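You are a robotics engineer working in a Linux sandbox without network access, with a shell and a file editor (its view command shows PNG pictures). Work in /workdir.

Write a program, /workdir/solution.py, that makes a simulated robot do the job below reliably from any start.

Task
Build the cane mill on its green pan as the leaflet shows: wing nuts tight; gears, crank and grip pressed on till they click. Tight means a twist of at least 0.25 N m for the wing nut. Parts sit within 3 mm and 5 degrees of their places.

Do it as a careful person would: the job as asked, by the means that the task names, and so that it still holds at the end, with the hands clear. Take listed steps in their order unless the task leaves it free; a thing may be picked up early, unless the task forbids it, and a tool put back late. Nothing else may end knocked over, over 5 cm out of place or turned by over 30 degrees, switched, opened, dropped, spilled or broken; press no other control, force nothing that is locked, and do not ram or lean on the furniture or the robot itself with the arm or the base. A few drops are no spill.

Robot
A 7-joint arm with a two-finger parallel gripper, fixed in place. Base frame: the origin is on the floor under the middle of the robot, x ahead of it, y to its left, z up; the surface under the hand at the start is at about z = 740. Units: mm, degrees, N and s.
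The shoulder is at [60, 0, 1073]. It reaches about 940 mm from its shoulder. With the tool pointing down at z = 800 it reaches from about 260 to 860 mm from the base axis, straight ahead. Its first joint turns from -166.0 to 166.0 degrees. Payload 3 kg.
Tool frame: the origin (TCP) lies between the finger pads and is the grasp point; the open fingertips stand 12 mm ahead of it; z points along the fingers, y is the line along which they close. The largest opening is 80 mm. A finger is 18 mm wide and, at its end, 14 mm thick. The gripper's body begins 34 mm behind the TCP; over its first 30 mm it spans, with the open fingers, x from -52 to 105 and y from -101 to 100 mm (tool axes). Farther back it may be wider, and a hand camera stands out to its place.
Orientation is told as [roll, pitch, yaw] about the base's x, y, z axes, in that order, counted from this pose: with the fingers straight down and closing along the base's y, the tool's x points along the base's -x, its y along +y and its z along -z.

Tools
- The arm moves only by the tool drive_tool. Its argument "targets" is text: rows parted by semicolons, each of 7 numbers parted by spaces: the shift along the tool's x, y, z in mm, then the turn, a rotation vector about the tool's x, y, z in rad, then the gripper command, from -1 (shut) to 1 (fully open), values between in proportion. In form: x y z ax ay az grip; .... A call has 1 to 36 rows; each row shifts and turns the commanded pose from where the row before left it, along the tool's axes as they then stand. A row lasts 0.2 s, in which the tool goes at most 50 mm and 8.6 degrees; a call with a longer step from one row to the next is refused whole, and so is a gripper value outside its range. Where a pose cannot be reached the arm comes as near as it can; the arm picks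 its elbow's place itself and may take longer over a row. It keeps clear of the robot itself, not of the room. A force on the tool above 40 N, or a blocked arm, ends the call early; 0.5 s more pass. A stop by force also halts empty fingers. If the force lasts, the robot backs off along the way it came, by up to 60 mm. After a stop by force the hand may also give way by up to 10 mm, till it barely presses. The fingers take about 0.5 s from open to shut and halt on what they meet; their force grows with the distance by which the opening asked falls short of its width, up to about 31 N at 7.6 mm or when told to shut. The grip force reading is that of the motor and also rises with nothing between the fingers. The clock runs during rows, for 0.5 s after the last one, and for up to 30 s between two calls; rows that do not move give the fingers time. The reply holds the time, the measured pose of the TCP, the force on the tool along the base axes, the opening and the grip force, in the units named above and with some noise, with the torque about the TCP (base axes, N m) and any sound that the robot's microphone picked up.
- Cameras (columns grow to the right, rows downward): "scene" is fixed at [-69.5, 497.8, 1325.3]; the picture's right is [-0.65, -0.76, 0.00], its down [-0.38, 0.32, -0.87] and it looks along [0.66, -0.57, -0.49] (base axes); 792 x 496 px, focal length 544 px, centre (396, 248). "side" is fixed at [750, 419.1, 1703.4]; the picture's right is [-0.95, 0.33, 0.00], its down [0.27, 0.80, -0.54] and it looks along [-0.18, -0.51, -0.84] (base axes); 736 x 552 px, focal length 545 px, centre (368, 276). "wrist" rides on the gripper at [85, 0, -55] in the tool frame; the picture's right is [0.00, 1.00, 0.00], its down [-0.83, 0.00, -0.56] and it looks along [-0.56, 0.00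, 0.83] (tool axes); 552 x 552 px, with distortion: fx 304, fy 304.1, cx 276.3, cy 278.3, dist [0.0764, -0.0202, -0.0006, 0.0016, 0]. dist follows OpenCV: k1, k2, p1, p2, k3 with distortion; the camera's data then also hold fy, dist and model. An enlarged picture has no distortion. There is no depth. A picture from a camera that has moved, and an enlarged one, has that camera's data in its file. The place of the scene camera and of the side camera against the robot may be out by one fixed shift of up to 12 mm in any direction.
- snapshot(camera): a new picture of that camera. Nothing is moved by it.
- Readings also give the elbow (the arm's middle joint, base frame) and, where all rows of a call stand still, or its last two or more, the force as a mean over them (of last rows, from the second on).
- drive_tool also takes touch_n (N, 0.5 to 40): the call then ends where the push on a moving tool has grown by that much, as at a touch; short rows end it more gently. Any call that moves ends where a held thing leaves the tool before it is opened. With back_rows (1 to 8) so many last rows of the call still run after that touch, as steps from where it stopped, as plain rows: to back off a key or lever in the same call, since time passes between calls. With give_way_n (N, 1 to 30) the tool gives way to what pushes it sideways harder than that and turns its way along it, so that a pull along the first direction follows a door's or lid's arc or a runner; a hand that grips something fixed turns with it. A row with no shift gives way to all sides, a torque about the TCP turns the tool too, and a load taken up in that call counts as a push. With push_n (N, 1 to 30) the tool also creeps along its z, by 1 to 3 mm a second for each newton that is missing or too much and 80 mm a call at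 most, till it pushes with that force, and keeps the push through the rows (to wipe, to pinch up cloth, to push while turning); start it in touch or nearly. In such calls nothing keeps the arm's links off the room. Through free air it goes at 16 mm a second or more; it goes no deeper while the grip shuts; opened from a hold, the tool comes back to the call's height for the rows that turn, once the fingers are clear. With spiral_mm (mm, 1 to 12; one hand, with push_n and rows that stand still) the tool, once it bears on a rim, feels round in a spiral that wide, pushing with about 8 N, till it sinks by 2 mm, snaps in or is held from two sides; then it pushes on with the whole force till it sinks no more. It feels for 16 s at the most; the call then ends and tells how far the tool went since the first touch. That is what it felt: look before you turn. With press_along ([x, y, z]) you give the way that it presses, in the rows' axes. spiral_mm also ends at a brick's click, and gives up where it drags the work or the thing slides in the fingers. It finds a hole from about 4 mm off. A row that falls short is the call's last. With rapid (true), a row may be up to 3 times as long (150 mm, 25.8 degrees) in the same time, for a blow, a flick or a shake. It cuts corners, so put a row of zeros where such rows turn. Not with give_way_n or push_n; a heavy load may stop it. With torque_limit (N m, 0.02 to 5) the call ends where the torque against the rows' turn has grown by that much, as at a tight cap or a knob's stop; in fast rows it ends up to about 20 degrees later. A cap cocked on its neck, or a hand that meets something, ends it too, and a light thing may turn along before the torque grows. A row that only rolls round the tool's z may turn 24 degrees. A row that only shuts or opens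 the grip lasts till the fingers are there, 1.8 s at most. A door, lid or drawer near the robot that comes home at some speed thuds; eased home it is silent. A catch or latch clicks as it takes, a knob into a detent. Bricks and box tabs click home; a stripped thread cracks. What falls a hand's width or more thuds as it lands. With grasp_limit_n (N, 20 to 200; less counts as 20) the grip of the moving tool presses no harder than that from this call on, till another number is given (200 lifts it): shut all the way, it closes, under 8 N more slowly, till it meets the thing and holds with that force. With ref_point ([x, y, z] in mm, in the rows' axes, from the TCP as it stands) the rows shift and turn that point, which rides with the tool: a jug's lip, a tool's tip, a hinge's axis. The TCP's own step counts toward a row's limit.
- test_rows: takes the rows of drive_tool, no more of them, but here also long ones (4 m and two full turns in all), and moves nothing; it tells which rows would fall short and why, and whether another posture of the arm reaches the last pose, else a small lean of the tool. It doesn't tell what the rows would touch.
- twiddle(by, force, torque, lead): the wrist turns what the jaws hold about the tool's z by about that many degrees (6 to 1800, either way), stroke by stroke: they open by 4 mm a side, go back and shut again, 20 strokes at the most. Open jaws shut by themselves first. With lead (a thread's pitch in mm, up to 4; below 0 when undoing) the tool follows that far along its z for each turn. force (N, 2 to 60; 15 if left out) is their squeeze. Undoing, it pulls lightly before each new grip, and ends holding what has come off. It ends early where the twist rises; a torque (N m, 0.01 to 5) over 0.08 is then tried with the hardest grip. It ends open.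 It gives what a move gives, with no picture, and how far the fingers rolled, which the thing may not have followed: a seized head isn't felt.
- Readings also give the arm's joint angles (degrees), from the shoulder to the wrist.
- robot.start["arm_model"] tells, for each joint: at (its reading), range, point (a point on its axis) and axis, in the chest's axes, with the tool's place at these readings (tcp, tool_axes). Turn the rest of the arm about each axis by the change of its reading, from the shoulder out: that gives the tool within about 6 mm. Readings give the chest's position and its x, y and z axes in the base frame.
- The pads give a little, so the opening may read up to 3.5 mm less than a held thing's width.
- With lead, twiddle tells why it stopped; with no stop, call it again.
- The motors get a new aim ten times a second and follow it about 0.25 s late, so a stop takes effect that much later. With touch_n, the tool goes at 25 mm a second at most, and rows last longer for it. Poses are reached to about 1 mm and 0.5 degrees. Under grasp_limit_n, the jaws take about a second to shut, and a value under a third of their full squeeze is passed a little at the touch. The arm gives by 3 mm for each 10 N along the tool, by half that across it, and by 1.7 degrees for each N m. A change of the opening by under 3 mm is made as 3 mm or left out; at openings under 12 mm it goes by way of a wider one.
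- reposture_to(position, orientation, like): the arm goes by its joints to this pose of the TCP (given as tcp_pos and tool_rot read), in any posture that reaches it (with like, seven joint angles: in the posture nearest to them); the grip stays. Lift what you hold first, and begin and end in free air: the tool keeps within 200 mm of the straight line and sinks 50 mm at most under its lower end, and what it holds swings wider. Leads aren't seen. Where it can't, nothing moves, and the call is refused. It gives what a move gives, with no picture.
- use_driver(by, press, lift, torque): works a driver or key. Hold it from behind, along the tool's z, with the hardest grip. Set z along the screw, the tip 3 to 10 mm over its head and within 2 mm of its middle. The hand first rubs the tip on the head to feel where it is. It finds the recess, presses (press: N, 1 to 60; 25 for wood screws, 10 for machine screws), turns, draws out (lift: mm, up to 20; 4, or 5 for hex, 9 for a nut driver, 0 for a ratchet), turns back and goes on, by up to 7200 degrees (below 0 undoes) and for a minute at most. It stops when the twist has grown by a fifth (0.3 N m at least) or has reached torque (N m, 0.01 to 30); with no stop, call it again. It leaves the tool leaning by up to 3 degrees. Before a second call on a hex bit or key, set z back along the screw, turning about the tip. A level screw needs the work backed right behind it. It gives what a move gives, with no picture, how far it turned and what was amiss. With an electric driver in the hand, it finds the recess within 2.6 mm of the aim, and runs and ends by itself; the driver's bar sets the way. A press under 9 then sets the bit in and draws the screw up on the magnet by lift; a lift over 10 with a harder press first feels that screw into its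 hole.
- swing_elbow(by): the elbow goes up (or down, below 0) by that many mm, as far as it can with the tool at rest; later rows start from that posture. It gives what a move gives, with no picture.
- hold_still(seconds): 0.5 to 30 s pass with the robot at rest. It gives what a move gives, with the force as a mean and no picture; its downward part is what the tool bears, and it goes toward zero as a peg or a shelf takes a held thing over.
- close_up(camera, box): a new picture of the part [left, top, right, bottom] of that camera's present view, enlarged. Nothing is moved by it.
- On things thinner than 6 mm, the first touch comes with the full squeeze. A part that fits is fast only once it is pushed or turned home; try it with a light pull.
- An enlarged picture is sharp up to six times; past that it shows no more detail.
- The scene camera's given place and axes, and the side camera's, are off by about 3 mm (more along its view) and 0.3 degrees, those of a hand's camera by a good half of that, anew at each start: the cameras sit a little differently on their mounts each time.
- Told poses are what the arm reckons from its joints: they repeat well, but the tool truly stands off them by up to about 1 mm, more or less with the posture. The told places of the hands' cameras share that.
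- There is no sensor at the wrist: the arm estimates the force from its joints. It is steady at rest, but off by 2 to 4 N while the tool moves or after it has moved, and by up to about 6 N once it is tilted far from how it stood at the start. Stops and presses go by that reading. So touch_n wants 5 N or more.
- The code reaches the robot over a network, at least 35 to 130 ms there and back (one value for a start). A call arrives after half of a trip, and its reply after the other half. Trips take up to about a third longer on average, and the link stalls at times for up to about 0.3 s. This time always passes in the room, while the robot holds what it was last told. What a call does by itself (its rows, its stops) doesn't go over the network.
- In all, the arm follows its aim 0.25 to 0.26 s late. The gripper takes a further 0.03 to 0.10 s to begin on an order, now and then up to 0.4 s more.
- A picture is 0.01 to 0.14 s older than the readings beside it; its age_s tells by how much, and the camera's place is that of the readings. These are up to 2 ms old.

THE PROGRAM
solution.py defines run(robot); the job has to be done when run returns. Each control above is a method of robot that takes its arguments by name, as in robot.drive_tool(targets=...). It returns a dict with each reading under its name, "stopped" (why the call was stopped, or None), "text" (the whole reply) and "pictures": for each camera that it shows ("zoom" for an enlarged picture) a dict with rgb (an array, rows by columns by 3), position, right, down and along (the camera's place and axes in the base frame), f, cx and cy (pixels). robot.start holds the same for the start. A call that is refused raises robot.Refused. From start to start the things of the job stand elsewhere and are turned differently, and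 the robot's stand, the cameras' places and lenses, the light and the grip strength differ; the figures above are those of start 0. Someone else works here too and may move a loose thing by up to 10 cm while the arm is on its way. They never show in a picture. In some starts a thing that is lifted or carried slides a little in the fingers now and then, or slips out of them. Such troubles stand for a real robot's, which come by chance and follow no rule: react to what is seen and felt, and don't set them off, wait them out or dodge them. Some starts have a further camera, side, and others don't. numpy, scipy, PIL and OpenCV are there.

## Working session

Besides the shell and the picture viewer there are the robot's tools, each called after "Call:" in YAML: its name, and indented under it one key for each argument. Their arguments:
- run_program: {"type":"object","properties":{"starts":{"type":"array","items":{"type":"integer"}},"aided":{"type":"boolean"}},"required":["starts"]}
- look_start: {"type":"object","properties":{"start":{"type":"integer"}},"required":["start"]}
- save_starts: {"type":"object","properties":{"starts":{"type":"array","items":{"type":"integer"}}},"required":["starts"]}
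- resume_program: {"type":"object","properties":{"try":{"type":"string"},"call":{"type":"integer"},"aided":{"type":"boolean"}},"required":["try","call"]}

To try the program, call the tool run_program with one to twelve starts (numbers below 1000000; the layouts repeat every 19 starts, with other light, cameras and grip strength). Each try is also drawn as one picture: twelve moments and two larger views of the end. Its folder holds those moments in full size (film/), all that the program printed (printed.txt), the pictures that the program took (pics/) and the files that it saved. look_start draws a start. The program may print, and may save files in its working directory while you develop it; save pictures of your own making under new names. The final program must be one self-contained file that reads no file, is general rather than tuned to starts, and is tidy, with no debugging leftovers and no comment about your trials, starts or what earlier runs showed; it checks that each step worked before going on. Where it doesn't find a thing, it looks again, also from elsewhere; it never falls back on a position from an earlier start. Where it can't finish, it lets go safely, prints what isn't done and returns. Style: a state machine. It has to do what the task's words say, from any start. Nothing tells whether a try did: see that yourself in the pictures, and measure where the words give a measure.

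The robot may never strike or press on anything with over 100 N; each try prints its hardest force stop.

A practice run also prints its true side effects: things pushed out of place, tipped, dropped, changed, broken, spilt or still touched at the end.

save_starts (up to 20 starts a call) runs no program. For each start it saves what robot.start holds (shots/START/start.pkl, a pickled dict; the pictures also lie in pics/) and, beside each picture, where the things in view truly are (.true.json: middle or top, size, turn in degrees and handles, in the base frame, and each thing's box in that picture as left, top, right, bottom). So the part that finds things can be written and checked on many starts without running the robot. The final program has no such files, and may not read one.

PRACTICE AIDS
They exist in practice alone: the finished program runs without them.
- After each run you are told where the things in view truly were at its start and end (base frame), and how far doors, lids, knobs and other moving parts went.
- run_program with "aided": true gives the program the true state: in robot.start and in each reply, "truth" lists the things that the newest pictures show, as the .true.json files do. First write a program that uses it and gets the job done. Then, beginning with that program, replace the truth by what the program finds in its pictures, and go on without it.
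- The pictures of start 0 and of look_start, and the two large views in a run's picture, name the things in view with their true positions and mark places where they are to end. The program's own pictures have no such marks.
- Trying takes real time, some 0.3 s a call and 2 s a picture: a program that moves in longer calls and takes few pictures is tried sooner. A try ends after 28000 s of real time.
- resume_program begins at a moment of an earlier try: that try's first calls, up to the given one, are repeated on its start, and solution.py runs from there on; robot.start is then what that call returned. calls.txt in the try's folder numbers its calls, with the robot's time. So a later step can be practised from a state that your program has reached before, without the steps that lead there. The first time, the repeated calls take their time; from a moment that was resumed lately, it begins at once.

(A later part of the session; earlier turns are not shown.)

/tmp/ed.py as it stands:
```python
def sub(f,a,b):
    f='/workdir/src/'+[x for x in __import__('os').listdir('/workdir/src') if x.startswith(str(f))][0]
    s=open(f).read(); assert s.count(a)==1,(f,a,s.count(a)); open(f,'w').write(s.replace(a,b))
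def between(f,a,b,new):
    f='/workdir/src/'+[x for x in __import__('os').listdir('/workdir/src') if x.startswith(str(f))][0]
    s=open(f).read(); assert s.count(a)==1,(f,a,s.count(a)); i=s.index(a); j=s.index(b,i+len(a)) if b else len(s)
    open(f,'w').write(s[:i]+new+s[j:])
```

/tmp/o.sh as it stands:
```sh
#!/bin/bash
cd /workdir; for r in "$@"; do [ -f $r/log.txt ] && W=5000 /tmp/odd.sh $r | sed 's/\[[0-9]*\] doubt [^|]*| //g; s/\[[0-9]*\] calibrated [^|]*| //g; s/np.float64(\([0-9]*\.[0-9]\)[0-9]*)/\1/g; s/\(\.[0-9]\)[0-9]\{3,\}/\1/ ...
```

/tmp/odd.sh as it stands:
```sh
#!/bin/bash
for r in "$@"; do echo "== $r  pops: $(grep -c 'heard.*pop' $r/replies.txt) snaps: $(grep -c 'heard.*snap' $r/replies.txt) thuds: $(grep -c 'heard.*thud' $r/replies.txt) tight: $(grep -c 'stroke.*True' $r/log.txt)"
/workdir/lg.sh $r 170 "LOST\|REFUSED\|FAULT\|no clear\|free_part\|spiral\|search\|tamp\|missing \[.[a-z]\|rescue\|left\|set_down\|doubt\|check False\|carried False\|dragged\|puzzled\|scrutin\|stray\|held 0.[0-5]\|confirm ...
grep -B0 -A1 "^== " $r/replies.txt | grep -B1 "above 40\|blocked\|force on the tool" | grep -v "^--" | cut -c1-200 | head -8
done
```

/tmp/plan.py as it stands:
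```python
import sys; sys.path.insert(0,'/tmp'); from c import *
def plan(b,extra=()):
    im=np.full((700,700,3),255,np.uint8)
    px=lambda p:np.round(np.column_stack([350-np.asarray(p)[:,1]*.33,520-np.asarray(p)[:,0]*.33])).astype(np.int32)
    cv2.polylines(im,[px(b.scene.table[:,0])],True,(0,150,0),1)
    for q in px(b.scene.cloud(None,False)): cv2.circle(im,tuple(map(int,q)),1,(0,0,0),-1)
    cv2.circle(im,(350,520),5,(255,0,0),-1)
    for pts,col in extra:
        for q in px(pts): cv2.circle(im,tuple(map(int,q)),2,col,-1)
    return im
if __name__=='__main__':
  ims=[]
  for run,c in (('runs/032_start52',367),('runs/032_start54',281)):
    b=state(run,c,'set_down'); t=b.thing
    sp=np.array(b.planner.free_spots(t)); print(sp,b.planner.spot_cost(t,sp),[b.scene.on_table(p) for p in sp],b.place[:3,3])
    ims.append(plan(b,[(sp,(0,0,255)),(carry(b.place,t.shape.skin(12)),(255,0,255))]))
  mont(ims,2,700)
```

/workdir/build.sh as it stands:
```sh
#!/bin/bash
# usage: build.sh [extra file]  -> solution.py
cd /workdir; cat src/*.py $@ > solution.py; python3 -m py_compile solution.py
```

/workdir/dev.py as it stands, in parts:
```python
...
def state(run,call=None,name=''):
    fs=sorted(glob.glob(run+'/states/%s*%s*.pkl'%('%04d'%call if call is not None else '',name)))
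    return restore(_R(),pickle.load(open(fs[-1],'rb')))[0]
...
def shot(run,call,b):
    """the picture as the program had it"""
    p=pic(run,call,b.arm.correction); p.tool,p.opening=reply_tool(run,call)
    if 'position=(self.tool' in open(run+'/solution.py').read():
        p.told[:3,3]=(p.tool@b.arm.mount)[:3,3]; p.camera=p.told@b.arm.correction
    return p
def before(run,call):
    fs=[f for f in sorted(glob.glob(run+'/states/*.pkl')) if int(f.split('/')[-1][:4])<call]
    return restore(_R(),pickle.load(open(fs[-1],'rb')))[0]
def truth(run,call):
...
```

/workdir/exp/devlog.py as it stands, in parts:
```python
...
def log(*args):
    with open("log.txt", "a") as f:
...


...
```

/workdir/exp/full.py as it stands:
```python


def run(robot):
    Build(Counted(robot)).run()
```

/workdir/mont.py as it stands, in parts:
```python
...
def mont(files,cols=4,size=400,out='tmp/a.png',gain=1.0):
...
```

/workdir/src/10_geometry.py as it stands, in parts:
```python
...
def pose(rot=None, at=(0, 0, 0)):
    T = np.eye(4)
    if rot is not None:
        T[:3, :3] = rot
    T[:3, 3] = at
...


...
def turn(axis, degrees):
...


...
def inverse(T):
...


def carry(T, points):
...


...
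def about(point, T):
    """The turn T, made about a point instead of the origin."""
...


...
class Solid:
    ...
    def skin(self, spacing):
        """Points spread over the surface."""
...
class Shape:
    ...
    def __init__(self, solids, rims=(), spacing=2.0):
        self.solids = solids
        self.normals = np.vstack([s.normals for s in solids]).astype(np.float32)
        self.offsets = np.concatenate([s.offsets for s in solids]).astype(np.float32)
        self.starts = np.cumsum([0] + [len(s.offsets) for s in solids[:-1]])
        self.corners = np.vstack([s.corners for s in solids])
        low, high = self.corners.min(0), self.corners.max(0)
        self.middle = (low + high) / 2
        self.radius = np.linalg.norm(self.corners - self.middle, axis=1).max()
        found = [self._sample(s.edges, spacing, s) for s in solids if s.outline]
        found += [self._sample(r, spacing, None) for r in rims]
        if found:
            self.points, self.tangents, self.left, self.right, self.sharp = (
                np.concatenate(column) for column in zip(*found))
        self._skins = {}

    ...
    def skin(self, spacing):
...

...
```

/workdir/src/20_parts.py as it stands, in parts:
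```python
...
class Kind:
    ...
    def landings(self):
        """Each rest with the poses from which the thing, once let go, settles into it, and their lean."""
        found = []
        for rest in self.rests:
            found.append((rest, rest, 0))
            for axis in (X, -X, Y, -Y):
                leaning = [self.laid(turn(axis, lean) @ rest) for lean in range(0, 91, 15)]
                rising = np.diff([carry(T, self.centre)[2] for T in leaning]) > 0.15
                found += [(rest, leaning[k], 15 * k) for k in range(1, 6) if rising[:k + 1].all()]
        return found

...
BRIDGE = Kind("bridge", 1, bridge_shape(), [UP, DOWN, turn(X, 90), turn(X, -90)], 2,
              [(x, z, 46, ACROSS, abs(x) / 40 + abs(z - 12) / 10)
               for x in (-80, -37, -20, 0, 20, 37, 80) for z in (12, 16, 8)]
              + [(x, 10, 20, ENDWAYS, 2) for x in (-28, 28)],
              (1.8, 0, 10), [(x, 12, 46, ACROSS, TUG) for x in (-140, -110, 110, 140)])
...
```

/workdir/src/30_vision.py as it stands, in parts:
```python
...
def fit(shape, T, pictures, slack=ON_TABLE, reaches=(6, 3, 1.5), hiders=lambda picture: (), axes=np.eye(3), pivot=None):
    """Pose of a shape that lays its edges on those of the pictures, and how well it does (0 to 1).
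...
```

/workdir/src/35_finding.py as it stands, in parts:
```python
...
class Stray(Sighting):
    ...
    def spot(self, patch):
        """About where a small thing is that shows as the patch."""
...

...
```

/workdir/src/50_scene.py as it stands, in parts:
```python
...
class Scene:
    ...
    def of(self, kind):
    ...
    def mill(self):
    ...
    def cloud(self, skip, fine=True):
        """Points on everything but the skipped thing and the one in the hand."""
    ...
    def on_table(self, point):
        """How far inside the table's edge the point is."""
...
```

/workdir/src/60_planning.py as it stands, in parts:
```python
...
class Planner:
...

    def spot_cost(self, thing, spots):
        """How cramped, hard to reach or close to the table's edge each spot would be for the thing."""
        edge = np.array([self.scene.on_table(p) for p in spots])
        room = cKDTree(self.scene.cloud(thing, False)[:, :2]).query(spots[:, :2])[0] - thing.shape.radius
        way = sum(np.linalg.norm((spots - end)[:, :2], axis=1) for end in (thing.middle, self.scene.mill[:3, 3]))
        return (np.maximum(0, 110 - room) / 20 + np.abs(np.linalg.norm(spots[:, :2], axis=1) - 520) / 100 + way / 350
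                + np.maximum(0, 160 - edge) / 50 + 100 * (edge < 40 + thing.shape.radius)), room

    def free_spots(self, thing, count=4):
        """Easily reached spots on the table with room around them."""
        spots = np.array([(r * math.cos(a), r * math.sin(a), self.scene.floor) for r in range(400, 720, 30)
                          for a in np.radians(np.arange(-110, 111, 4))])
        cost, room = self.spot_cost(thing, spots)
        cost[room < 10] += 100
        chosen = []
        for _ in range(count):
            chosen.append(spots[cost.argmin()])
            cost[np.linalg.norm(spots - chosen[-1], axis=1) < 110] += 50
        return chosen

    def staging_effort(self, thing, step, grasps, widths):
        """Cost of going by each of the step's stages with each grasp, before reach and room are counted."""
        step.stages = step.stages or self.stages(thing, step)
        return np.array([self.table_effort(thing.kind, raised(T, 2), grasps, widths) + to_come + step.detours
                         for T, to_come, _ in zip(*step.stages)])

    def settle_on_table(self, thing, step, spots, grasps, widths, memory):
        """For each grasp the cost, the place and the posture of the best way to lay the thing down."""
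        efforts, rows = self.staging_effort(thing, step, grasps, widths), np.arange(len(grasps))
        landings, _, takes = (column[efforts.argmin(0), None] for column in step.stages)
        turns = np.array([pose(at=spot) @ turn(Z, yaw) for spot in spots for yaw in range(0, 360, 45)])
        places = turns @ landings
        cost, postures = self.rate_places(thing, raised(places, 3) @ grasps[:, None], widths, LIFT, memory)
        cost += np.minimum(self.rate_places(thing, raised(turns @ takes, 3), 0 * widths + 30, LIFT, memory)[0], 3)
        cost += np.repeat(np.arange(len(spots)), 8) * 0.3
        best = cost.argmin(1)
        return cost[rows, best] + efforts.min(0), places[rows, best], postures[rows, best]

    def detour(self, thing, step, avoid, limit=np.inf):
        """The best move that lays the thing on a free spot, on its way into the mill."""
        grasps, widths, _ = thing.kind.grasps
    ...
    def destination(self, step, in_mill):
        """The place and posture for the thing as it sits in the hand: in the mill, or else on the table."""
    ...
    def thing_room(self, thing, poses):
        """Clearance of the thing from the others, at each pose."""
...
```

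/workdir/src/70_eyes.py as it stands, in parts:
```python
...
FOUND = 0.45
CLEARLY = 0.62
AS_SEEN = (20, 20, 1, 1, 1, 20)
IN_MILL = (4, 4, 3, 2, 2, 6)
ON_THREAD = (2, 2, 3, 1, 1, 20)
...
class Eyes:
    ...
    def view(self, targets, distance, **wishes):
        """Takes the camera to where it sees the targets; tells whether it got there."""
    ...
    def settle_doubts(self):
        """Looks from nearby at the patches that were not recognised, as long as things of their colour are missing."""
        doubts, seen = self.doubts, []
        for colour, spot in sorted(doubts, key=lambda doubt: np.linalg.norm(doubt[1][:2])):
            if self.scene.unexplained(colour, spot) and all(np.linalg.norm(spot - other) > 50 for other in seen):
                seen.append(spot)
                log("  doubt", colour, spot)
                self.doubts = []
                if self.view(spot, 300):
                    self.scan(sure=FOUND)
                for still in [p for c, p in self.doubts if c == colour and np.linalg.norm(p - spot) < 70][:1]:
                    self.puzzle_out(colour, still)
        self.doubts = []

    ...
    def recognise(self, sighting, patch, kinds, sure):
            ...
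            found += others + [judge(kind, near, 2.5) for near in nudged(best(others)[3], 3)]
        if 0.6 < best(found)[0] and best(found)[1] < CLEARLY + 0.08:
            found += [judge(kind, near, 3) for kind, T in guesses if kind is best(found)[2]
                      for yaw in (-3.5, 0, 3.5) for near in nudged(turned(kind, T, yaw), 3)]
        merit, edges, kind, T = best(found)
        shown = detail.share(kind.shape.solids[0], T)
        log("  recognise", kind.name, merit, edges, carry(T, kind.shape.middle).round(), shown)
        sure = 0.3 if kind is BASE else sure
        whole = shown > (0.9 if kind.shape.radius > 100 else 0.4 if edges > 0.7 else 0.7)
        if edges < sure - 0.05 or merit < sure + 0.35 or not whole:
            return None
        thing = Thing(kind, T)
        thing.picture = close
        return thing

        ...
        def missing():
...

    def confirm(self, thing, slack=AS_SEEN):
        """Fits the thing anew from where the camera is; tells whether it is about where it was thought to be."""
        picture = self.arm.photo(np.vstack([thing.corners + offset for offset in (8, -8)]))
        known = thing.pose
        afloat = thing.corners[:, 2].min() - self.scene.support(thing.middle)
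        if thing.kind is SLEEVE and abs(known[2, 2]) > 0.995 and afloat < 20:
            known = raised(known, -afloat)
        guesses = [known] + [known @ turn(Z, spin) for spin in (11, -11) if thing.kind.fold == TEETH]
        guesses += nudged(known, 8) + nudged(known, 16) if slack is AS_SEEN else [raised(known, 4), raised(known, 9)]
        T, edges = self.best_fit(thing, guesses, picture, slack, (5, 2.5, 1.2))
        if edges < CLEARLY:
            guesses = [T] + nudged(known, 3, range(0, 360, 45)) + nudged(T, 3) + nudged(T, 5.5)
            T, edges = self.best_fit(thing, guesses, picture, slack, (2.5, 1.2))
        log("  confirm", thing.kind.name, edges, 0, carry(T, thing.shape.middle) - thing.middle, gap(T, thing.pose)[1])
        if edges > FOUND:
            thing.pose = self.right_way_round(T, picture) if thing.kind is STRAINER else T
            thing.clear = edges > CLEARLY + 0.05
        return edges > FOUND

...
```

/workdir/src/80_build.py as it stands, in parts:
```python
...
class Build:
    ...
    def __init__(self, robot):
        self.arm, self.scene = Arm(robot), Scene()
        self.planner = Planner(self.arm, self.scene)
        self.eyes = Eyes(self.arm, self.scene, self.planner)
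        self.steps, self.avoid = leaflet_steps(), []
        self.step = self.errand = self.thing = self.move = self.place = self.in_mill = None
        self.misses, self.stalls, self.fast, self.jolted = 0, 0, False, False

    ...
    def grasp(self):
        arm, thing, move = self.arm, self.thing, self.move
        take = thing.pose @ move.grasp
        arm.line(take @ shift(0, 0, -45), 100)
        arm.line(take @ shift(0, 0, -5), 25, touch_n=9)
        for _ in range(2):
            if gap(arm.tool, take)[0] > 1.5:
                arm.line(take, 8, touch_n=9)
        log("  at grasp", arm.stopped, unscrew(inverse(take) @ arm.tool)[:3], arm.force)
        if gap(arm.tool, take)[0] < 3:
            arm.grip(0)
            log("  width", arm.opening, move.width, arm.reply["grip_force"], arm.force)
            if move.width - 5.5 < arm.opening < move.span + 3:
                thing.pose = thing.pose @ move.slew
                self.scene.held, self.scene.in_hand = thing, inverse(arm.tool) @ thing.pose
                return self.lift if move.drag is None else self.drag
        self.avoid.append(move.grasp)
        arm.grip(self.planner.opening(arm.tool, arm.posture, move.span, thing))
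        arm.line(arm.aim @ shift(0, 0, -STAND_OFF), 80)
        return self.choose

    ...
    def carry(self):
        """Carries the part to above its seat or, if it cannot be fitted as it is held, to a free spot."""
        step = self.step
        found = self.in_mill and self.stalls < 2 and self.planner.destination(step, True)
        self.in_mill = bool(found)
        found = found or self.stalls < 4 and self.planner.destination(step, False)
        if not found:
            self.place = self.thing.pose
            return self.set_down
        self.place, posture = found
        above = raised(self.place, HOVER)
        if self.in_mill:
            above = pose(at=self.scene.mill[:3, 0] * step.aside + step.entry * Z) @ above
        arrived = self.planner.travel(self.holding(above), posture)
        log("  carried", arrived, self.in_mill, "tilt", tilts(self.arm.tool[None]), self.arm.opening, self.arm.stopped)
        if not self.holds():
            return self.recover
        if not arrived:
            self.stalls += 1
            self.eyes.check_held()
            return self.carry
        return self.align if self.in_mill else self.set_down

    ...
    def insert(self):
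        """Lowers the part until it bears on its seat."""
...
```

```bash
cd /workdir && cat > /tmp/e4.py <<'EOF'
import sys; sys.path.insert(0,'/tmp')
from ed import *
sub('20','''                rising = np.diff([carry(T, self.centre)[2] for T in leaning]) > 0.15
                found += [(rest, leaning[k], 15 * k) for k in range(1, 6) if rising[:k + 1].all()]
''','''                heights = np.array([carry(T, self.centre)[2] for T in leaning])
                found += [(rest, leaning[k], 15 * k) for k in range(1, 6)
                          if np.diff(heights)[:k + 1].min() > 0.15 and heights[k] - heights[0] < 35]
''')
sub('10','''        self.middle = (low + high) / 2
''','''        self.middle, self.size = (low + high) / 2, high - low
        self.box = np.array(list(itertools.product(*zip(low, high))))
''')
between('60','    def spot_cost(self','    def staging_effort','''    def spot_cost(self, thing, spots):
        """How cramped, hard to reach or close to the table's edge each spot would be for the thing."""
        size = min(thing.shape.radius, 85)
        edge = np.array([self.scene.on_table(p) for p in spots])
        room = cKDTree(self.scene.cloud(thing, False)[:, :2]).query(spots[:, :2])[0] - size
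        way = sum(np.linalg.norm((spots - end)[:, :2], axis=1) for end in (thing.middle, self.scene.mill[:3, 3]))
        return (np.maximum(0, 110 - room) / 20 + np.abs(np.linalg.norm(spots[:, :2], axis=1) - 520) / 100 + way / 350
                + np.maximum(0, 160 - edge) / 50 + 100 * (edge < 40 + size)), room

    def free_spots(self, thing, count=4):
        """Easily reached spots on the table with room around them."""
        spots = np.array([(r * math.cos(a), r * math.sin(a), self.scene.floor) for r in range(400, 760, 30)
                          for a in np.radians(np.arange(-110, 111, 4))])
        cost, room = self.spot_cost(thing, spots)
        cost[room < 10] += 60
        chosen = []
        for _ in range(count):
            chosen.append(spots[cost.argmin()])
            cost[np.linalg.norm(spots - chosen[-1], axis=1) < 110] += 50
        return chosen

    def lies_free(self, thing, places):
        """Whether the thing would lie well inside the table's edge and clear of all else, at each place."""
        edge = np.array([min(map(self.scene.on_table, carry(T, thing.shape.box))) for T in places])
        return (edge > 25) & (self.thing_room(thing, places) > 8)

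''')
sub('60','''        cost += np.repeat(np.arange(len(spots)), 8) * 0.3
''','''        cost += np.repeat(np.arange(len(spots)), 8) * 0.3
        for row, stage in enumerate(efforts.argmin(0)):
            if stage not in memory:
                memory[stage] = self.lies_free(thing, places[row])
            cost[row, ~memory[stage]] = np.inf
''')
sub('70','''        whole = shown > (0.9 if kind.shape.radius > 100 else 0.4 if edges > 0.7 else 0.7)
''','''        whole = shown > ((0.75 if edges > SURELY else 0.9) if kind.shape.radius > 100 else 0.4 if edges > 0.7 else 0.7)
''')
sub('70','''CLEARLY = 0.62
''','''CLEARLY = 0.62
SURELY = 0.8
''')
sub('70','''                if self.view(spot, 300):
''','''                if self.view(spot, 260 + max(k.shape.radius for k in self.scene.missing() if k.colour == colour)):
''')
sub('70','''    def confirm(self, thing, slack=AS_SEEN):''','''    def fit_lengthwise(self, thing, T, edges, picture):
        """A better fit, if there is one, along a long thing that lies flat, since its long edges fit anywhere."""
        shape = thing.shape
        length, along = shape.size.max(), T[:3, shape.size.argmax()]
        if length < 1.9 * np.median(shape.size) or abs(along[2]) > 0.5:
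            return T, edges

        def merit(found):
            return found[1] - 0.08 * (found[0][2, 2] < -0.5)

        ways_up = [T] + [T @ about(shape.middle, turn(X, 180))] * bool(thing.kind is BRIDGE and T[2, 2] < -0.5)
        span = min(110, 0.6 * length) // 6 * 6
        rough = [self.fit(shape, pose(at=s * along) @ way, [picture], AS_SEEN, (3.5,), thing)
                 for way in ways_up for s in np.arange(-span, span + 1, 6)]
        best = max((self.fit(shape, guess, [picture], AS_SEEN, (2.5, 1.2), thing)
                    for guess, _ in sorted(rough, key=merit)[-4:]), key=merit)
        return best if merit(best) > merit((T, edges)) + 0.04 else (T, edges)

    def confirm(self, thing, slack=AS_SEEN):''')
sub('70','''        log("  confirm", thing.kind.name''','''        if slack is AS_SEEN and edges > 0.3 and (edges < SURELY or T[2, 2] < -0.5):
            T, edges = self.fit_lengthwise(thing, T, edges, picture)
        log("  confirm", thing.kind.name''')
sub('80','''        found = found or self.stalls < 4 and self.planner.destination(step, False)
''','''        found = found or self.stalls < 4 and self.planner.destination(step, False) or self.stalls < 6 and self.origin
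''')
sub('80','''                self.scene.held, self.scene.in_hand = thing, inverse(arm.tool) @ thing.pose
''','''                self.scene.held, self.scene.in_hand = thing, inverse(arm.tool) @ thing.pose
                self.origin = thing.pose, arm.posture
''')
sub('80','''self.thing = self.move = self.place = self.in_mill = None''','''self.thing = self.move = self.origin = self.place = self.in_mill = None''')
sub('80','''"""Carries the part to above its seat or, if it cannot be fitted as it is held, to a free spot."""''','''"""Carries the part to above its seat or, if it cannot be fitted as it is held, to a free spot or back."""''')
EOF
python3 /tmp/e4.py; python3 final.py; cat > /tmp/t1.py <<'EOF'
import sys; sys.path.insert(0,'/tmp'); from c import *
from plan import plan
for run,cs in (('runs/032_start52',(342,354)),('runs/032_start54',(231,236,238,251))):
    for c in cs:
        b=before(run,c); p=shot(run,c,b); b.arm.photo=lambda pts=None:p; t=b.scene.of(BRIDGE)[0]
        t0=time.time(); b.eyes.confirm(t); print('    ',c,[(x['centre'],x['yaw']) for x in truth(run,c) if 'bridge' in x['name']],t.middle,t.pose[2,2].round(1),round(time.time()-t0,2))
ims=[]
for run,c in (('runs/032_start52',360),('runs/032_start54',278)):
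    b=state(run,c,'carry'); t=b.thing; t0=time.time()
    sp=np.array(b.planner.free_spots(t)); d=b.planner.destination(b.step,False); print(sp,b.planner.spot_cost(t,sp),d and d[0][:3,3],time.time()-t0)
    ims.append(plan(b,[(sp,(0,0,255))]+([(carry(d[0],t.shape.skin(12)),(255,0,255))] if d else [])))
mont(ims,2,700)
EOF
python3 /tmp/t1.py
```

```text
2483 lines
  confirm bridge 0.83 0 [ -0.01 -37.91  -1.55] 179.94
     342 [([704.0, -519.0, 750.0], -92.0)] [ 702.81 -518.98  751.9 ] 1.0 0.65
  confirm bridge 0.85 0 [ -1.54 -54.07  -0.79] 179.84
     354 [([704.0, -519.0, 750.0], -92.0)] [ 703.49 -519.14  750.53] 1.0 0.31
  confirm bridge 0.83 0 [ 1.43 -0.39  0.39] 0.12
     231 [([749.0, 373.0, 750.0], -40.0)] [748.9  373.03 750.88] 1.0 0.03
  confirm bridge 0.88 0 [-45.11  51.65   0.45] 0.22
     236 [([704.0, 425.0, 750.0], -40.0)] [703.78 424.69 751.33] 1.0 0.53
  confirm bridge 0.84 0 [-48.1   39.83  -0.14] 0.23
     238 [([704.0, 425.0, 750.0], -40.0)] [703.48 424.76 750.99] 1.0 0.55
  confirm bridge 0.9 0 [-40.95  34.08   0.55] 0.19
     251 [([704.0, 425.0, 750.0], -40.0)] [703.63 424.6  751.31] 1.0 0.5
[[ 402.9   417.22  740.49]
 [ 555.46 -374.66  740.49]
 [ 406.23  274.    740.49]
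 [ 402.9   417.22  740.49]] (array([7.53, 7.58, 8.25, 7.53]), array([68.88, 14.58, 27.82, 68.88])) [ 555.46 -374.66  760.29] 6.5870561599731445
[[ 40.46 578.59 740.64]
 [-46.74 668.37 740.64]
 [699.57 -24.43 740.64]
 [ 40.46 578.59 740.64]] (array([4.33, 8.32, 8.8 , 4.33]), array([100.3 ,  50.48,  44.18, 100.3 ])) [ 40.46 578.59 740.44] 0.4787890911102295
```

View /workdir/tmp/a.png

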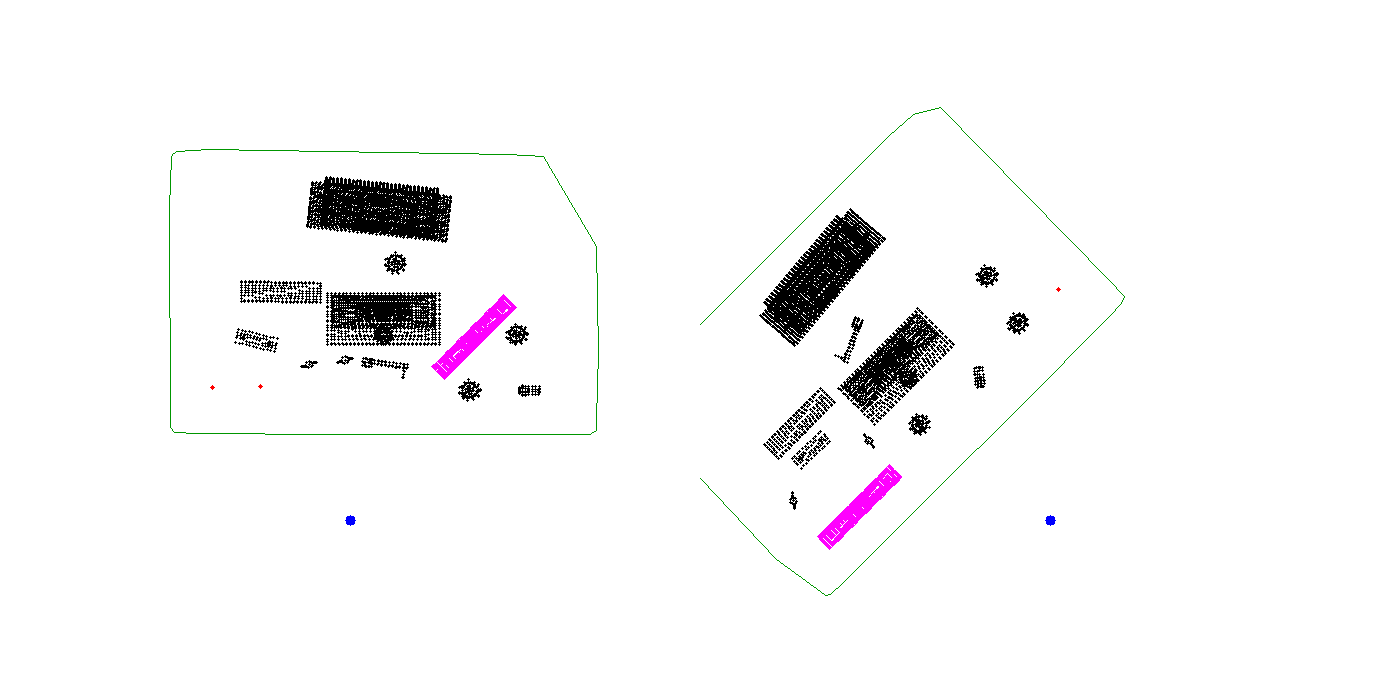

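```bash
cd /workdir && python3 - <<'EOF'
import sys; sys.path.insert(0,'/tmp')
from ed import *
sub('60','''axis=1) < 110] += 50''','''axis=1) < 110] += 200''')
EOF
./build.sh exp/devlog.py exp/full.py; /tmp/o.sh runs/032_start5[013567]
```

```text
== runs/032_start50  pops: 0 snaps: 5 thuds: 0 tight: 2
[64] stray 3 [546.8 214.9 762.7] | [70] puzzled sleeve 0.87 [547.5 206.7 799.8] 27.78 3 [549.2 211 788.5] | [156] set_down side roller | [239] free_part sleeve | [645] set_down crank | [697] set_down grip | 
== runs/032_start51  pops: 0 snaps: 5 thuds: 0 tight: 2
[129] set_down side roller | [651] set_down grip | 
== runs/032_start53  pops: 0 snaps: 5 thuds: 0 tight: 2
[555] LOST slip 0.0 [390.9 -340.9 786.1] | [557] search steel gear | [574] LOST slip 0.0 [475.4 -337.2 787.3] | [576] search steel gear | [596] LOST slip 0.0 [385.6 -227.5 815.8] | [598] search steel gear | [609] c steel gear 0.09 | [612] c steel gear 0.07 | [614] c steel gear 0.06 | [614] search steel gear | [627] scrutinised steel gear 0.78 0.78 (0.0, 0.0) | 
== runs/032_start55  pops: 0 snaps: 5 thuds: 0 tight: 2
[113] no clear route -2.13 | [123] no clear route -12.29 | [156] set_down side roller | [285] c wing nut 0.0 | [288] c wing nut 0.0 | [290] c wing nut 0.0 | [290] search wing nut | [303] scrutinised wing nut 0.81 0.81 (0.1, 0.3) | [632] set_down crank | [687] set_down grip | 
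== runs/032_start56  pops: 0 snaps: 5 thuds: 0 tight: 2
[584] set_down crank | 
== runs/032_start57  pops: 0 snaps: 5 thuds: 0 tight: 2
[617] set_down crank | [636] LOST slip 0.0 [480.4 -220.7 797.1] | [638] search crank | [664] set_down crank | 
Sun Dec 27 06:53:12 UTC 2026
```

Call:
run_program:
  starts: [52,54,58,59,60,61,63,64,65,66]
  aided: true

```text
start 52: the program ran to its end; ended at 1321 s after 888 calls; force stops 0; side effects: none; picture: runs/033_start52/film.png
truly, at the start (base frame, mm): side roller middle [718.0, 429.0, 767.0], turned 175.0 degrees; side roller middle [848.0, 217.0, 810.0], turned 19.0 degrees; drive roller middle [562.0, 126.0, 767.0], turned 82.0 degrees; spacer sleeve middle [554.0, 323.0, 796.0], turned -104.0 degrees; spacer sleeve middle [535.0, 245.0, 796.0], turned -104.0 degrees; mill bridge middle [704.0, -519.0, 750.0], turned -92.0 degrees; juice strainer middle [743.0, -54.0, 756.0], turned -6.0 degrees; wing nut middle [486.0, 16.0, 751.0], turned -79.0 degrees; wing nut middle [472.0, 125.0, 751.0], turned -77.0 degrees; brass gear middle [396.0, -362.0, 754.0], turned -25.0 degrees; steel gear middle [780.0, -136.0, 752.0], turned 99.0 degrees; steel gear middle [566.0, -504.0, 752.0], turned 110.0 degrees; mill crank middle [461.0, -103.0, 752.0], turned -98.0 degrees; crank grip middle [828.0, -439.0, 754.0], turned 89.0 degrees; peg board middle [545.0, 284.0, 754.0], turned -104.0 degrees
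truly, at the end (base frame, mm): side roller middle [632.0, -44.0, 852.0], turned -160.0 degrees; side roller middle [632.0, -156.0, 852.0], turned 139.0 degrees; drive roller middle [632.0, -100.0, 865.0], turned 24.0 degrees; spacer sleeve middle [632.0, -225.0, 828.0], turned -12.0 degrees; spacer sleeve middle [632.0, 25.0, 828.0], turned 145.0 degrees; mill bridge middle [632.0, -100.0, 886.0], turned 90.0 degrees; juice strainer middle [561.0, -99.0, 786.0], turned -7.0 degrees; wing nut middle [632.0, -225.0, 907.0], turned 122.0 degrees; wing nut middle [632.0, 25.0, 907.0], turned 38.0 degrees; brass gear middle [632.0, -100.0, 911.0], turned -57.0 degrees; steel gear middle [416.0, -361.0, 752.0], turned -132.0 degrees; steel gear middle [632.0, -43.0, 910.0], turned 144.0 degrees; mill crank middle [461.0, -103.0, 752.0], turned -98.0 degrees; crank grip middle [392.0, -543.0, 754.0], turned -173.0 degrees
Not done: steel gear, crank, grip

start 54: the program ran to its end; ended at 1056 s after 717 calls; force stops 0; side effects: none; picture: runs/033_start54/film.png
truly, at the start (base frame, mm): side roller middle [123.0, 685.0, 810.0], turned -62.0 degrees; side roller middle [201.0, 633.0, 810.0], turned 25.0 degrees; drive roller middle [449.0, 732.0, 822.0], turned 81.0 degrees; spacer sleeve middle [187.0, 754.0, 796.0], turned -47.0 degrees; spacer sleeve middle [242.0, 696.0, 796.0], turned -47.0 degrees; mill bridge middle [749.0, 373.0, 750.0], turned -40.0 degrees; juice strainer middle [223.0, 465.0, 756.0], turned 91.0 degrees; wing nut middle [241.0, 550.0, 751.0], turned -150.0 degrees; wing nut middle [61.0, 780.0, 751.0], turned 4.0 degrees; brass gear middle [742.0, 191.0, 754.0], turned 114.0 degrees; steel gear middle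 [293.0, 397.0, 752.0], turned 87.0 degrees; steel gear middle [600.0, 99.0, 752.0], turned -6.0 degrees; mill crank middle [551.0, 613.0, 752.0], turned 160.0 degrees; crank grip middle [434.0, 215.0, 754.0], turned 5.0 degrees
truly, at the end (base frame, mm): side roller middle [522.0, 443.0, 852.0], turned 152.0 degrees; side roller middle [442.0, 522.0, 852.0], turned -34.0 degrees; drive roller middle [482.0, 482.0, 865.0], turned -116.0 degrees; spacer sleeve middle [570.0, 394.0, 828.0], turned 44.0 degrees; spacer sleeve middle [394.0, 571.0, 828.0], turned 9.0 degrees; mill bridge middle [482.0, 483.0, 886.0], turned 135.0 degrees; juice strainer middle [432.0, 432.0, 786.0], turned 100.0 degrees; wing nut middle [394.0, 571.0, 907.0], turned -16.0 degrees; wing nut middle [571.0, 394.0, 907.0], turned -33.0 degrees; brass gear middle [483.0, 483.0, 911.0], turned 87.0 degrees; steel gear middle [442.0, 522.0, 910.0], turned -111.0 degrees; steel gear middle [522.0, 443.0, 910.0], turned -176.0 degrees; mill crank middle [521.0, 445.0, 947.0], turned -44.0 degrees; crank grip middle [562.0, 405.0, 967.0], turned -29.0 degrees
Done.

start 58: the program ran to its end; ended at 981 s after 641 calls; force stops 0; side effects: none; picture: runs/033_start58/film.png
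truly, at the start (base frame, mm): side roller middle [573.0, 569.0, 810.0], turned -25.0 degrees; side roller middle [734.0, 491.0, 810.0], turned -81.0 degrees; drive roller middle [353.0, 357.0, 822.0], turned 14.0 degrees; spacer sleeve middle [528.0, 474.0, 796.0], turned -89.0 degrees; spacer sleeve middle [529.0, 394.0, 796.0], turned -89.0 degrees; mill bridge middle [715.0, -315.0, 750.0], turned -88.0 degrees; juice strainer middle [402.0, 171.0, 756.0], turned 153.0 degrees; wing nut middle [740.0, 354.0, 751.0], turned -128.0 degrees; wing nut middle [696.0, 11.0, 751.0], turned 135.0 degrees; brass gear middle [526.0, -302.0, 754.0], turned -124.0 degrees; steel gear middle [350.0, -222.0, 752.0], turned -138.0 degrees; steel gear middle [626.0, -466.0, 752.0], turned -117.0 degrees; mill crank middle [341.0, -75.0, 752.0], turned 57.0 degrees; crank grip middle [718.0, -88.0, 754.0], turned 96.0 degrees
truly, at the end (base frame, mm): side roller middle [582.0, 106.0, 852.0], turned 140.0 degrees; side roller middle [582.0, -6.0, 852.0], turned 28.0 degrees; drive roller middle [582.0, 50.0, 865.0], turned 149.0 degrees; spacer sleeve middle [582.0, -75.0, 828.0], turned 115.0 degrees; spacer sleeve middle [582.0, 174.0, 828.0], turned 126.0 degrees; mill bridge middle [582.0, 50.0, 886.0], turned 90.0 degrees; juice strainer middle [512.0, 50.0, 786.0], turned 131.0 degrees; wing nut middle [582.0, -75.0, 907.0], turned -40.0 degrees; wing nut middle [582.0, 175.0, 907.0], turned 57.0 degrees; brass gear middle [582.0, 49.0, 911.0], turned 141.0 degrees; steel gear middle [583.0, 106.0, 910.0], turned -28.0 degrees; steel gear middle [582.0, -6.0, 910.0], turned -26.0 degrees; mill crank middle [583.0, -5.0, 947.0], turned -90.0 degrees; crank grip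 middle [583.0, -61.0, 966.0], turned -11.0 degrees
Done.

start 59: the program ran to its end; ended at 1320 s after 834 calls; force stops 1, the hardest at 40 N; side effects: none; picture: runs/033_start59/film.png
truly, at the start (base frame, mm): side roller middle [575.0, 561.0, 810.0], turned -66.0 degrees; side roller middle [757.0, 240.0, 767.0], turned -93.0 degrees; drive roller middle [796.0, 302.0, 822.0], turned 164.0 degrees; spacer sleeve middle [562.0, 425.0, 796.0], turned -90.0 degrees; spacer sleeve middle [562.0, 345.0, 796.0], turned -90.0 degrees; mill bridge middle [651.0, -478.0, 750.0], turned 62.0 degrees; juice strainer middle [448.0, 428.0, 756.0], turned 46.0 degrees; wing nut middle [691.0, 129.0, 751.0], turned 3.0 degrees; wing nut middle [730.0, 78.0, 751.0], turned -133.0 degrees; brass gear middle [447.0, -222.0, 754.0], turned 90.0 degrees; steel gear middle [356.0, -414.0, 752.0], turned 147.0 degrees; steel gear middle [386.0, -35.0, 752.0], turned -129.0 degrees; mill crank middle [707.0, -61.0, 752.0], turned 69.0 degrees; crank grip middle [636.0, -192.0, 754.0], turned -106.0 degrees; peg board middle [562.0, 385.0, 754.0], turned -90.0 degrees; roller rack middle [635.0, 311.0, 749.0], turned -91.0 degrees
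truly, at the end (base frame, mm): side roller middle [582.0, -56.0, 852.0], turned 24.0 degrees; side roller middle [582.0, 56.0, 852.0], turned 148.0 degrees; drive roller middle [582.0, 0.0, 865.0], turned -52.0 degrees; spacer sleeve middle [583.0, 125.0, 828.0], turned 61.0 degrees; spacer sleeve middle [583.0, -125.0, 828.0], turned -84.0 degrees; mill bridge middle [582.0, 0.0, 886.0], turned -90.0 degrees; juice strainer middle [511.0, 1.0, 786.0], turned -35.0 degrees; wing nut middle [582.0, 125.0, 907.0], turned -77.0 degrees; wing nut middle [582.0, -125.0, 907.0], turned -129.0 degrees; brass gear middle [582.0, -1.0, 911.0], turned -155.0 degrees; steel gear middle [582.0, 56.0, 910.0], turned -24.0 degrees; steel gear middle [582.0, -56.0, 910.0], turned 172.0 degrees; mill crank middle [582.0, -54.0, 947.0], turned -90.0 degrees; crank grip middle [582.0, -111.0, 967.0], turned -78.0 degrees
Done.

start 60: the program ran to its end; ended at 7671 s after 4763 calls; force stops 0; side effects: none; picture: runs/033_start60/film.png
truly, at the start (base frame, mm): side roller middle [536.0, 558.0, 810.0], turned 119.0 degrees; side roller middle [822.0, 397.0, 810.0], turned 133.0 degrees; drive roller middle [785.0, 94.0, 822.0], turned -59.0 degrees; spacer sleeve middle [617.0, 461.0, 796.0], turned -100.0 degrees; spacer sleeve middle [602.0, 382.0, 796.0], turned -100.0 degrees; mill bridge middle [701.0, -282.0, 750.0], turned -94.0 degrees; juice strainer middle [470.0, 258.0, 756.0], turned -143.0 degrees; wing nut middle [400.0, 202.0, 751.0], turned -141.0 degrees; wing nut middle [528.0, 419.0, 751.0], turned 108.0 degrees; brass gear middle [469.0, -416.0, 754.0], turned 171.0 degrees; steel gear middle [502.0, -137.0, 752.0], turned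 -14.0 degrees; steel gear middle [463.0, 6.0, 752.0], turned 18.0 degrees; mill crank middle [812.0, -310.0, 752.0], turned 72.0 degrees; crank grip middle [393.0, -286.0, 754.0], turned -81.0 degrees
truly, at the end (base frame, mm): side roller middle [536.0, 558.0, 810.0], turned 119.0 degrees; side roller middle [822.0, 397.0, 810.0], turned 133.0 degrees; drive roller middle [755.0, 198.0, 781.0], turned 133.0 degrees; spacer sleeve middle [617.0, 461.0, 796.0], turned -100.0 degrees; spacer sleeve middle [602.0, 382.0, 796.0], turned -100.0 degrees; mill bridge middle [701.0, -282.0, 750.0], turned -94.0 degrees; juice strainer middle [470.0, 258.0, 756.0], turned -143.0 degrees; wing nut middle [400.0, 202.0, 751.0], turned -141.0 degrees; wing nut middle [528.0, 419.0, 751.0], turned 108.0 degrees; brass gear middle [469.0, -416.0, 754.0], turned 171.0 degrees; steel gear middle [502.0, -137.0, 752.0], turned -14.0 degrees; steel gear middle [463.0, 6.0, 752.0], turned 18.0 degrees; mill crank middle [812.0, -310.0, 752.0], turned 72.0 degrees; crank grip middle [393.0, -286.0, 754.0], turned -81.0 degrees
Not done: strainer, drive roller, side roller, side roller, sleeve, sleeve, bridge, wing nut, wing nut, brass gear, steel gear, steel gear, crank, grip

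start 61: the program ran to its end; ended at 964 s after 677 calls; force stops 0; side effects: none; picture: runs/033_start61/film.png
truly, at the start (base frame, mm): side roller middle [556.0, 315.0, 810.0], turned 91.0 degrees; side roller middle [444.0, 128.0, 810.0], turned 146.0 degrees; drive roller middle [758.0, 226.0, 822.0], turned -47.0 degrees; spacer sleeve middle [610.0, 527.0, 796.0], turned -91.0 degrees; spacer sleeve middle [609.0, 447.0, 796.0], turned -91.0 degrees; mill bridge middle [685.0, -242.0, 750.0], turned -85.0 degrees; juice strainer middle [409.0, 295.0, 756.0], turned 20.0 degrees; wing nut middle [563.0, 627.0, 751.0], turned 146.0 degrees; wing nut middle [726.0, 122.0, 751.0], turned 166.0 degrees; brass gear middle [594.0, -321.0, 754.0], turned 174.0 degrees; steel gear middle [777.0, 34.0, 752.0], turned 24.0 degrees; steel gear middle [482.0, -14.0, 752.0], turned -66.0 degrees; mill crank middle [582.0, -170.0, 761.0], turned -106.0 degrees; crank grip middle [470.0, -132.0, 754.0], turned 78.0 degrees
truly, at the end (base frame, mm): side roller middle [632.0, 44.0, 852.0], turned -43.0 degrees; side roller middle [632.0, 156.0, 852.0], turned 170.0 degrees; drive roller middle [632.0, 100.0, 865.0], turned -134.0 degrees; spacer sleeve middle [632.0, -25.0, 828.0], turned -16.0 degrees; spacer sleeve middle [632.0, 225.0, 828.0], turned 164.0 degrees; mill bridge middle [632.0, 101.0, 886.0], turned -90.0 degrees; juice strainer middle [562.0, 100.0, 786.0], turned 115.0 degrees; wing nut middle [632.0, -25.0, 907.0], turned -127.0 degrees; wing nut middle [632.0, 225.0, 907.0], turned 155.0 degrees; brass gear middle [633.0, 100.0, 911.0], turned 9.0 degrees; steel gear middle [633.0, 44.0, 910.0], turned 9.0 degrees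; steel gear middle [632.0, 156.0, 910.0], turned -89.0 degrees; mill crank middle [633.0, 46.0, 947.0], turned -89.0 degrees; crank grip middle [634.0, -10.0, 967.0], turned -42.0 degrees
Done.

start 63: the program ran to its end; ended at 659 s after 155 calls; force stops 0; side effects: none; picture: runs/033_start63/film.png
truly, at the start (base frame, mm): side roller middle [429.0, 312.0, 810.0], turned 85.0 degrees; side roller middle [757.0, 131.0, 810.0], turned -13.0 degrees; drive roller middle [756.0, 215.0, 822.0], turned 103.0 degrees; spacer sleeve middle [558.0, 394.0, 796.0], turned -107.0 degrees; spacer sleeve middle [534.0, 318.0, 796.0], turned -107.0 degrees; mill bridge middle [827.0, -321.0, 750.0], turned -74.0 degrees; juice strainer middle [698.0, 562.0, 756.0], turned -126.0 degrees; wing nut middle [436.0, 383.0, 751.0], turned -45.0 degrees; wing nut middle [599.0, 575.0, 751.0], turned 130.0 degrees; brass gear middle [622.0, -439.0, 754.0], turned 59.0 degrees; steel gear middle [380.0, -283.0, 752.0], turned 142.0 degrees; steel gear middle [539.0, -259.0, 752.0], turned -148.0 degrees; mill crank middle [519.0, -128.0, 752.0], turned 116.0 degrees; crank grip middle [440.0, -180.0, 754.0], turned 13.0 degrees
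truly, at the end (base frame, mm): side roller middle [429.0, 312.0, 810.0], turned 85.0 degrees; side roller middle [757.0, 131.0, 810.0], turned -13.0 degrees; drive roller middle [756.0, 215.0, 822.0], turned 103.0 degrees; spacer sleeve middle [558.0, 394.0, 796.0], turned -107.0 degrees; spacer sleeve middle [534.0, 318.0, 796.0], turned -107.0 degrees; mill bridge middle [827.0, -321.0, 750.0], turned -74.0 degrees; juice strainer middle [788.0, 601.0, 756.0], turned -127.0 degrees; wing nut middle [436.0, 383.0, 751.0], turned -45.0 degrees; wing nut middle [452.0, 536.0, 751.0], turned 0.0 degrees; brass gear middle [622.0, -439.0, 754.0], turned 59.0 degrees; steel gear middle [380.0, -283.0, 752.0], turned 142.0 degrees; steel gear middle [539.0, -259.0, 752.0], turned -148.0 degrees; mill crank middle [519.0, -128.0, 752.0], turned 116.0 degrees; crank grip middle [440.0, -180.0, 754.0], turned 13.0 degrees
Not done: strainer, drive roller, side roller, side roller, sleeve, sleeve, bridge, wing nut, wing nut, brass gear, steel gear, steel gear, crank, grip

start 64: the program ran to its end; ended at 916 s after 649 calls; force stops 1, the hardest at 40 N; side effects: none; picture: runs/033_start64/film.png
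truly, at the start (base frame, mm): side roller middle [479.0, 389.0, 810.0], turned -116.0 degrees; side roller middle [724.0, -4.0, 810.0], turned -9.0 degrees; drive roller middle [714.0, 124.0, 822.0], turned 14.0 degrees; spacer sleeve middle [572.0, 333.0, 796.0], turned -94.0 degrees; spacer sleeve middle [567.0, 253.0, 796.0], turned -94.0 degrees; mill bridge middle [697.0, -430.0, 750.0], turned 113.0 degrees; juice strainer middle [843.0, 339.0, 756.0], turned 124.0 degrees; wing nut middle [364.0, 95.0, 751.0], turned 173.0 degrees; wing nut middle [376.0, 37.0, 751.0], turned 72.0 degrees; brass gear middle [327.0, -312.0, 754.0], turned 151.0 degrees; steel gear middle [376.0, -66.0, 752.0], turned -40.0 degrees; steel gear middle [358.0, -196.0, 752.0], turned 22.0 degrees; mill crank middle [706.0, -177.0, 752.0], turned 39.0 degrees; crank grip middle [505.0, -474.0, 754.0], turned 5.0 degrees
truly, at the end (base frame, mm): side roller middle [582.0, 55.0, 852.0], turned -167.0 degrees; side roller middle [582.0, -56.0, 852.0], turned -133.0 degrees; drive roller middle [582.0, -1.0, 865.0], turned -117.0 degrees; spacer sleeve middle [582.0, -126.0, 828.0], turned 164.0 degrees; spacer sleeve middle [582.0, 124.0, 828.0], turned -34.0 degrees; mill bridge middle [582.0, -1.0, 886.0], turned 90.0 degrees; juice strainer middle [511.0, 0.0, 786.0], turned -58.0 degrees; wing nut middle [582.0, -125.0, 907.0], turned 136.0 degrees; wing nut middle [582.0, 125.0, 907.0], turned 54.0 degrees; brass gear middle [582.0, -2.0, 911.0], turned -159.0 degrees; steel gear middle [582.0, -57.0, 910.0], turned -83.0 degrees; steel gear middle [582.0, 56.0, 910.0], turned 107.0 degrees; mill crank middle [582.0, -55.0, 946.0], turned -90.0 degrees; crank grip middle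 [582.0, -112.0, 966.0], turned -5.0 degrees
Done.

start 65: the program ran to its end; ended at 1038 s after 695 calls; force stops 0; side effects: none; picture: runs/033_start65/film.png
truly, at the start (base frame, mm): side roller middle [481.0, 407.0, 810.0], turned 62.0 degrees; side roller middle [802.0, 323.0, 810.0], turned -121.0 degrees; drive roller middle [703.0, 479.0, 822.0], turned -120.0 degrees; spacer sleeve middle [560.0, 424.0, 796.0], turned -90.0 degrees; spacer sleeve middle [561.0, 344.0, 796.0], turned -90.0 degrees; mill bridge middle [616.0, -360.0, 750.0], turned 102.0 degrees; juice strainer middle [718.0, 125.0, 756.0], turned 38.0 degrees; wing nut middle [481.0, 249.0, 751.0], turned -129.0 degrees; wing nut middle [332.0, 224.0, 751.0], turned -127.0 degrees; brass gear middle [339.0, -444.0, 754.0], turned -28.0 degrees; steel gear middle [444.0, -193.0, 752.0], turned -8.0 degrees; steel gear middle [484.0, -296.0, 752.0], turned -177.0 degrees; mill crank middle [349.0, -16.0, 752.0], turned 118.0 degrees; crank grip middle [719.0, -368.0, 754.0], turned -113.0 degrees
truly, at the end (base frame, mm): side roller middle [582.0, 56.0, 852.0], turned -77.0 degrees; side roller middle [582.0, -56.0, 852.0], turned -9.0 degrees; drive roller middle [582.0, -1.0, 865.0], turned 42.0 degrees; spacer sleeve middle [582.0, -125.0, 828.0], turned -125.0 degrees; spacer sleeve middle [582.0, 124.0, 828.0], turned -124.0 degrees; mill bridge middle [582.0, 0.0, 886.0], turned -90.0 degrees; juice strainer middle [511.0, 0.0, 786.0], turned 71.0 degrees; wing nut middle [582.0, 125.0, 907.0], turned 72.0 degrees; wing nut middle [582.0, -125.0, 907.0], turned 54.0 degrees; brass gear middle [583.0, -1.0, 911.0], turned 40.0 degrees; steel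 gear middle [582.0, 56.0, 910.0], turned -89.0 degrees; steel gear middle [583.0, -57.0, 910.0], turned -57.0 degrees; mill crank middle [583.0, -55.0, 946.0], turned -90.0 degrees; crank grip middle [582.0, -112.0, 966.0], turned -77.0 degrees
Done.

start 66: the program ran to its end; ended at 1150 s after 804 calls; force stops 0; side effects: none; picture: runs/033_start66/film.png
truly, at the start (base frame, mm): side roller middle [756.0, 462.0, 767.0], turned -83.0 degrees; side roller middle [727.0, 81.0, 810.0], turned -57.0 degrees; drive roller middle [766.0, 329.0, 822.0], turned -7.0 degrees; spacer sleeve middle [536.0, 395.0, 796.0], turned -98.0 degrees; spacer sleeve middle [525.0, 315.0, 796.0], turned -98.0 degrees; mill bridge middle [643.0, -384.0, 750.0], turned -88.0 degrees; juice strainer middle [327.0, 90.0, 756.0], turned 18.0 degrees; wing nut middle [357.0, 342.0, 751.0], turned -140.0 degrees; wing nut middle [436.0, 291.0, 751.0], turned -153.0 degrees; brass gear middle [426.0, -274.0, 754.0], turned 85.0 degrees; steel gear middle [696.0, -97.0, 752.0], turned 100.0 degrees; steel gear middle [400.0, -389.0, 752.0], turned 64.0 degrees; mill crank middle [286.0, -115.0, 752.0], turned -108.0 degrees; crank grip middle [761.0, -297.0, 754.0], turned -168.0 degrees
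truly, at the end (base frame, mm): side roller middle [582.0, -56.0, 852.0], turned -57.0 degrees; side roller middle [582.0, 56.0, 852.0], turned 71.0 degrees; drive roller middle [582.0, 0.0, 865.0], turned 157.0 degrees; spacer sleeve middle [582.0, -125.0, 828.0], turned -96.0 degrees; spacer sleeve middle [582.0, 125.0, 828.0], turned -58.0 degrees; mill bridge middle [582.0, 0.0, 886.0], turned 90.0 degrees; juice strainer middle [511.0, 1.0, 786.0], turned 2.0 degrees; wing nut middle [582.0, 125.0, 907.0], turned 7.0 degrees; wing nut middle [582.0, -125.0, 907.0], turned -44.0 degrees; brass gear middle [583.0, -1.0, 911.0], turned 6.0 degrees; steel gear middle [583.0, -57.0, 910.0], turned -24.0 degrees; steel gear middle [582.0, 57.0, 910.0], turned 43.0 degrees; mill crank middle [583.0, -54.0, 947.0], turned -89.0 degrees; crank grip middle [584.0, -111.0, 967.0], turned 39.0 degrees
Done.
```

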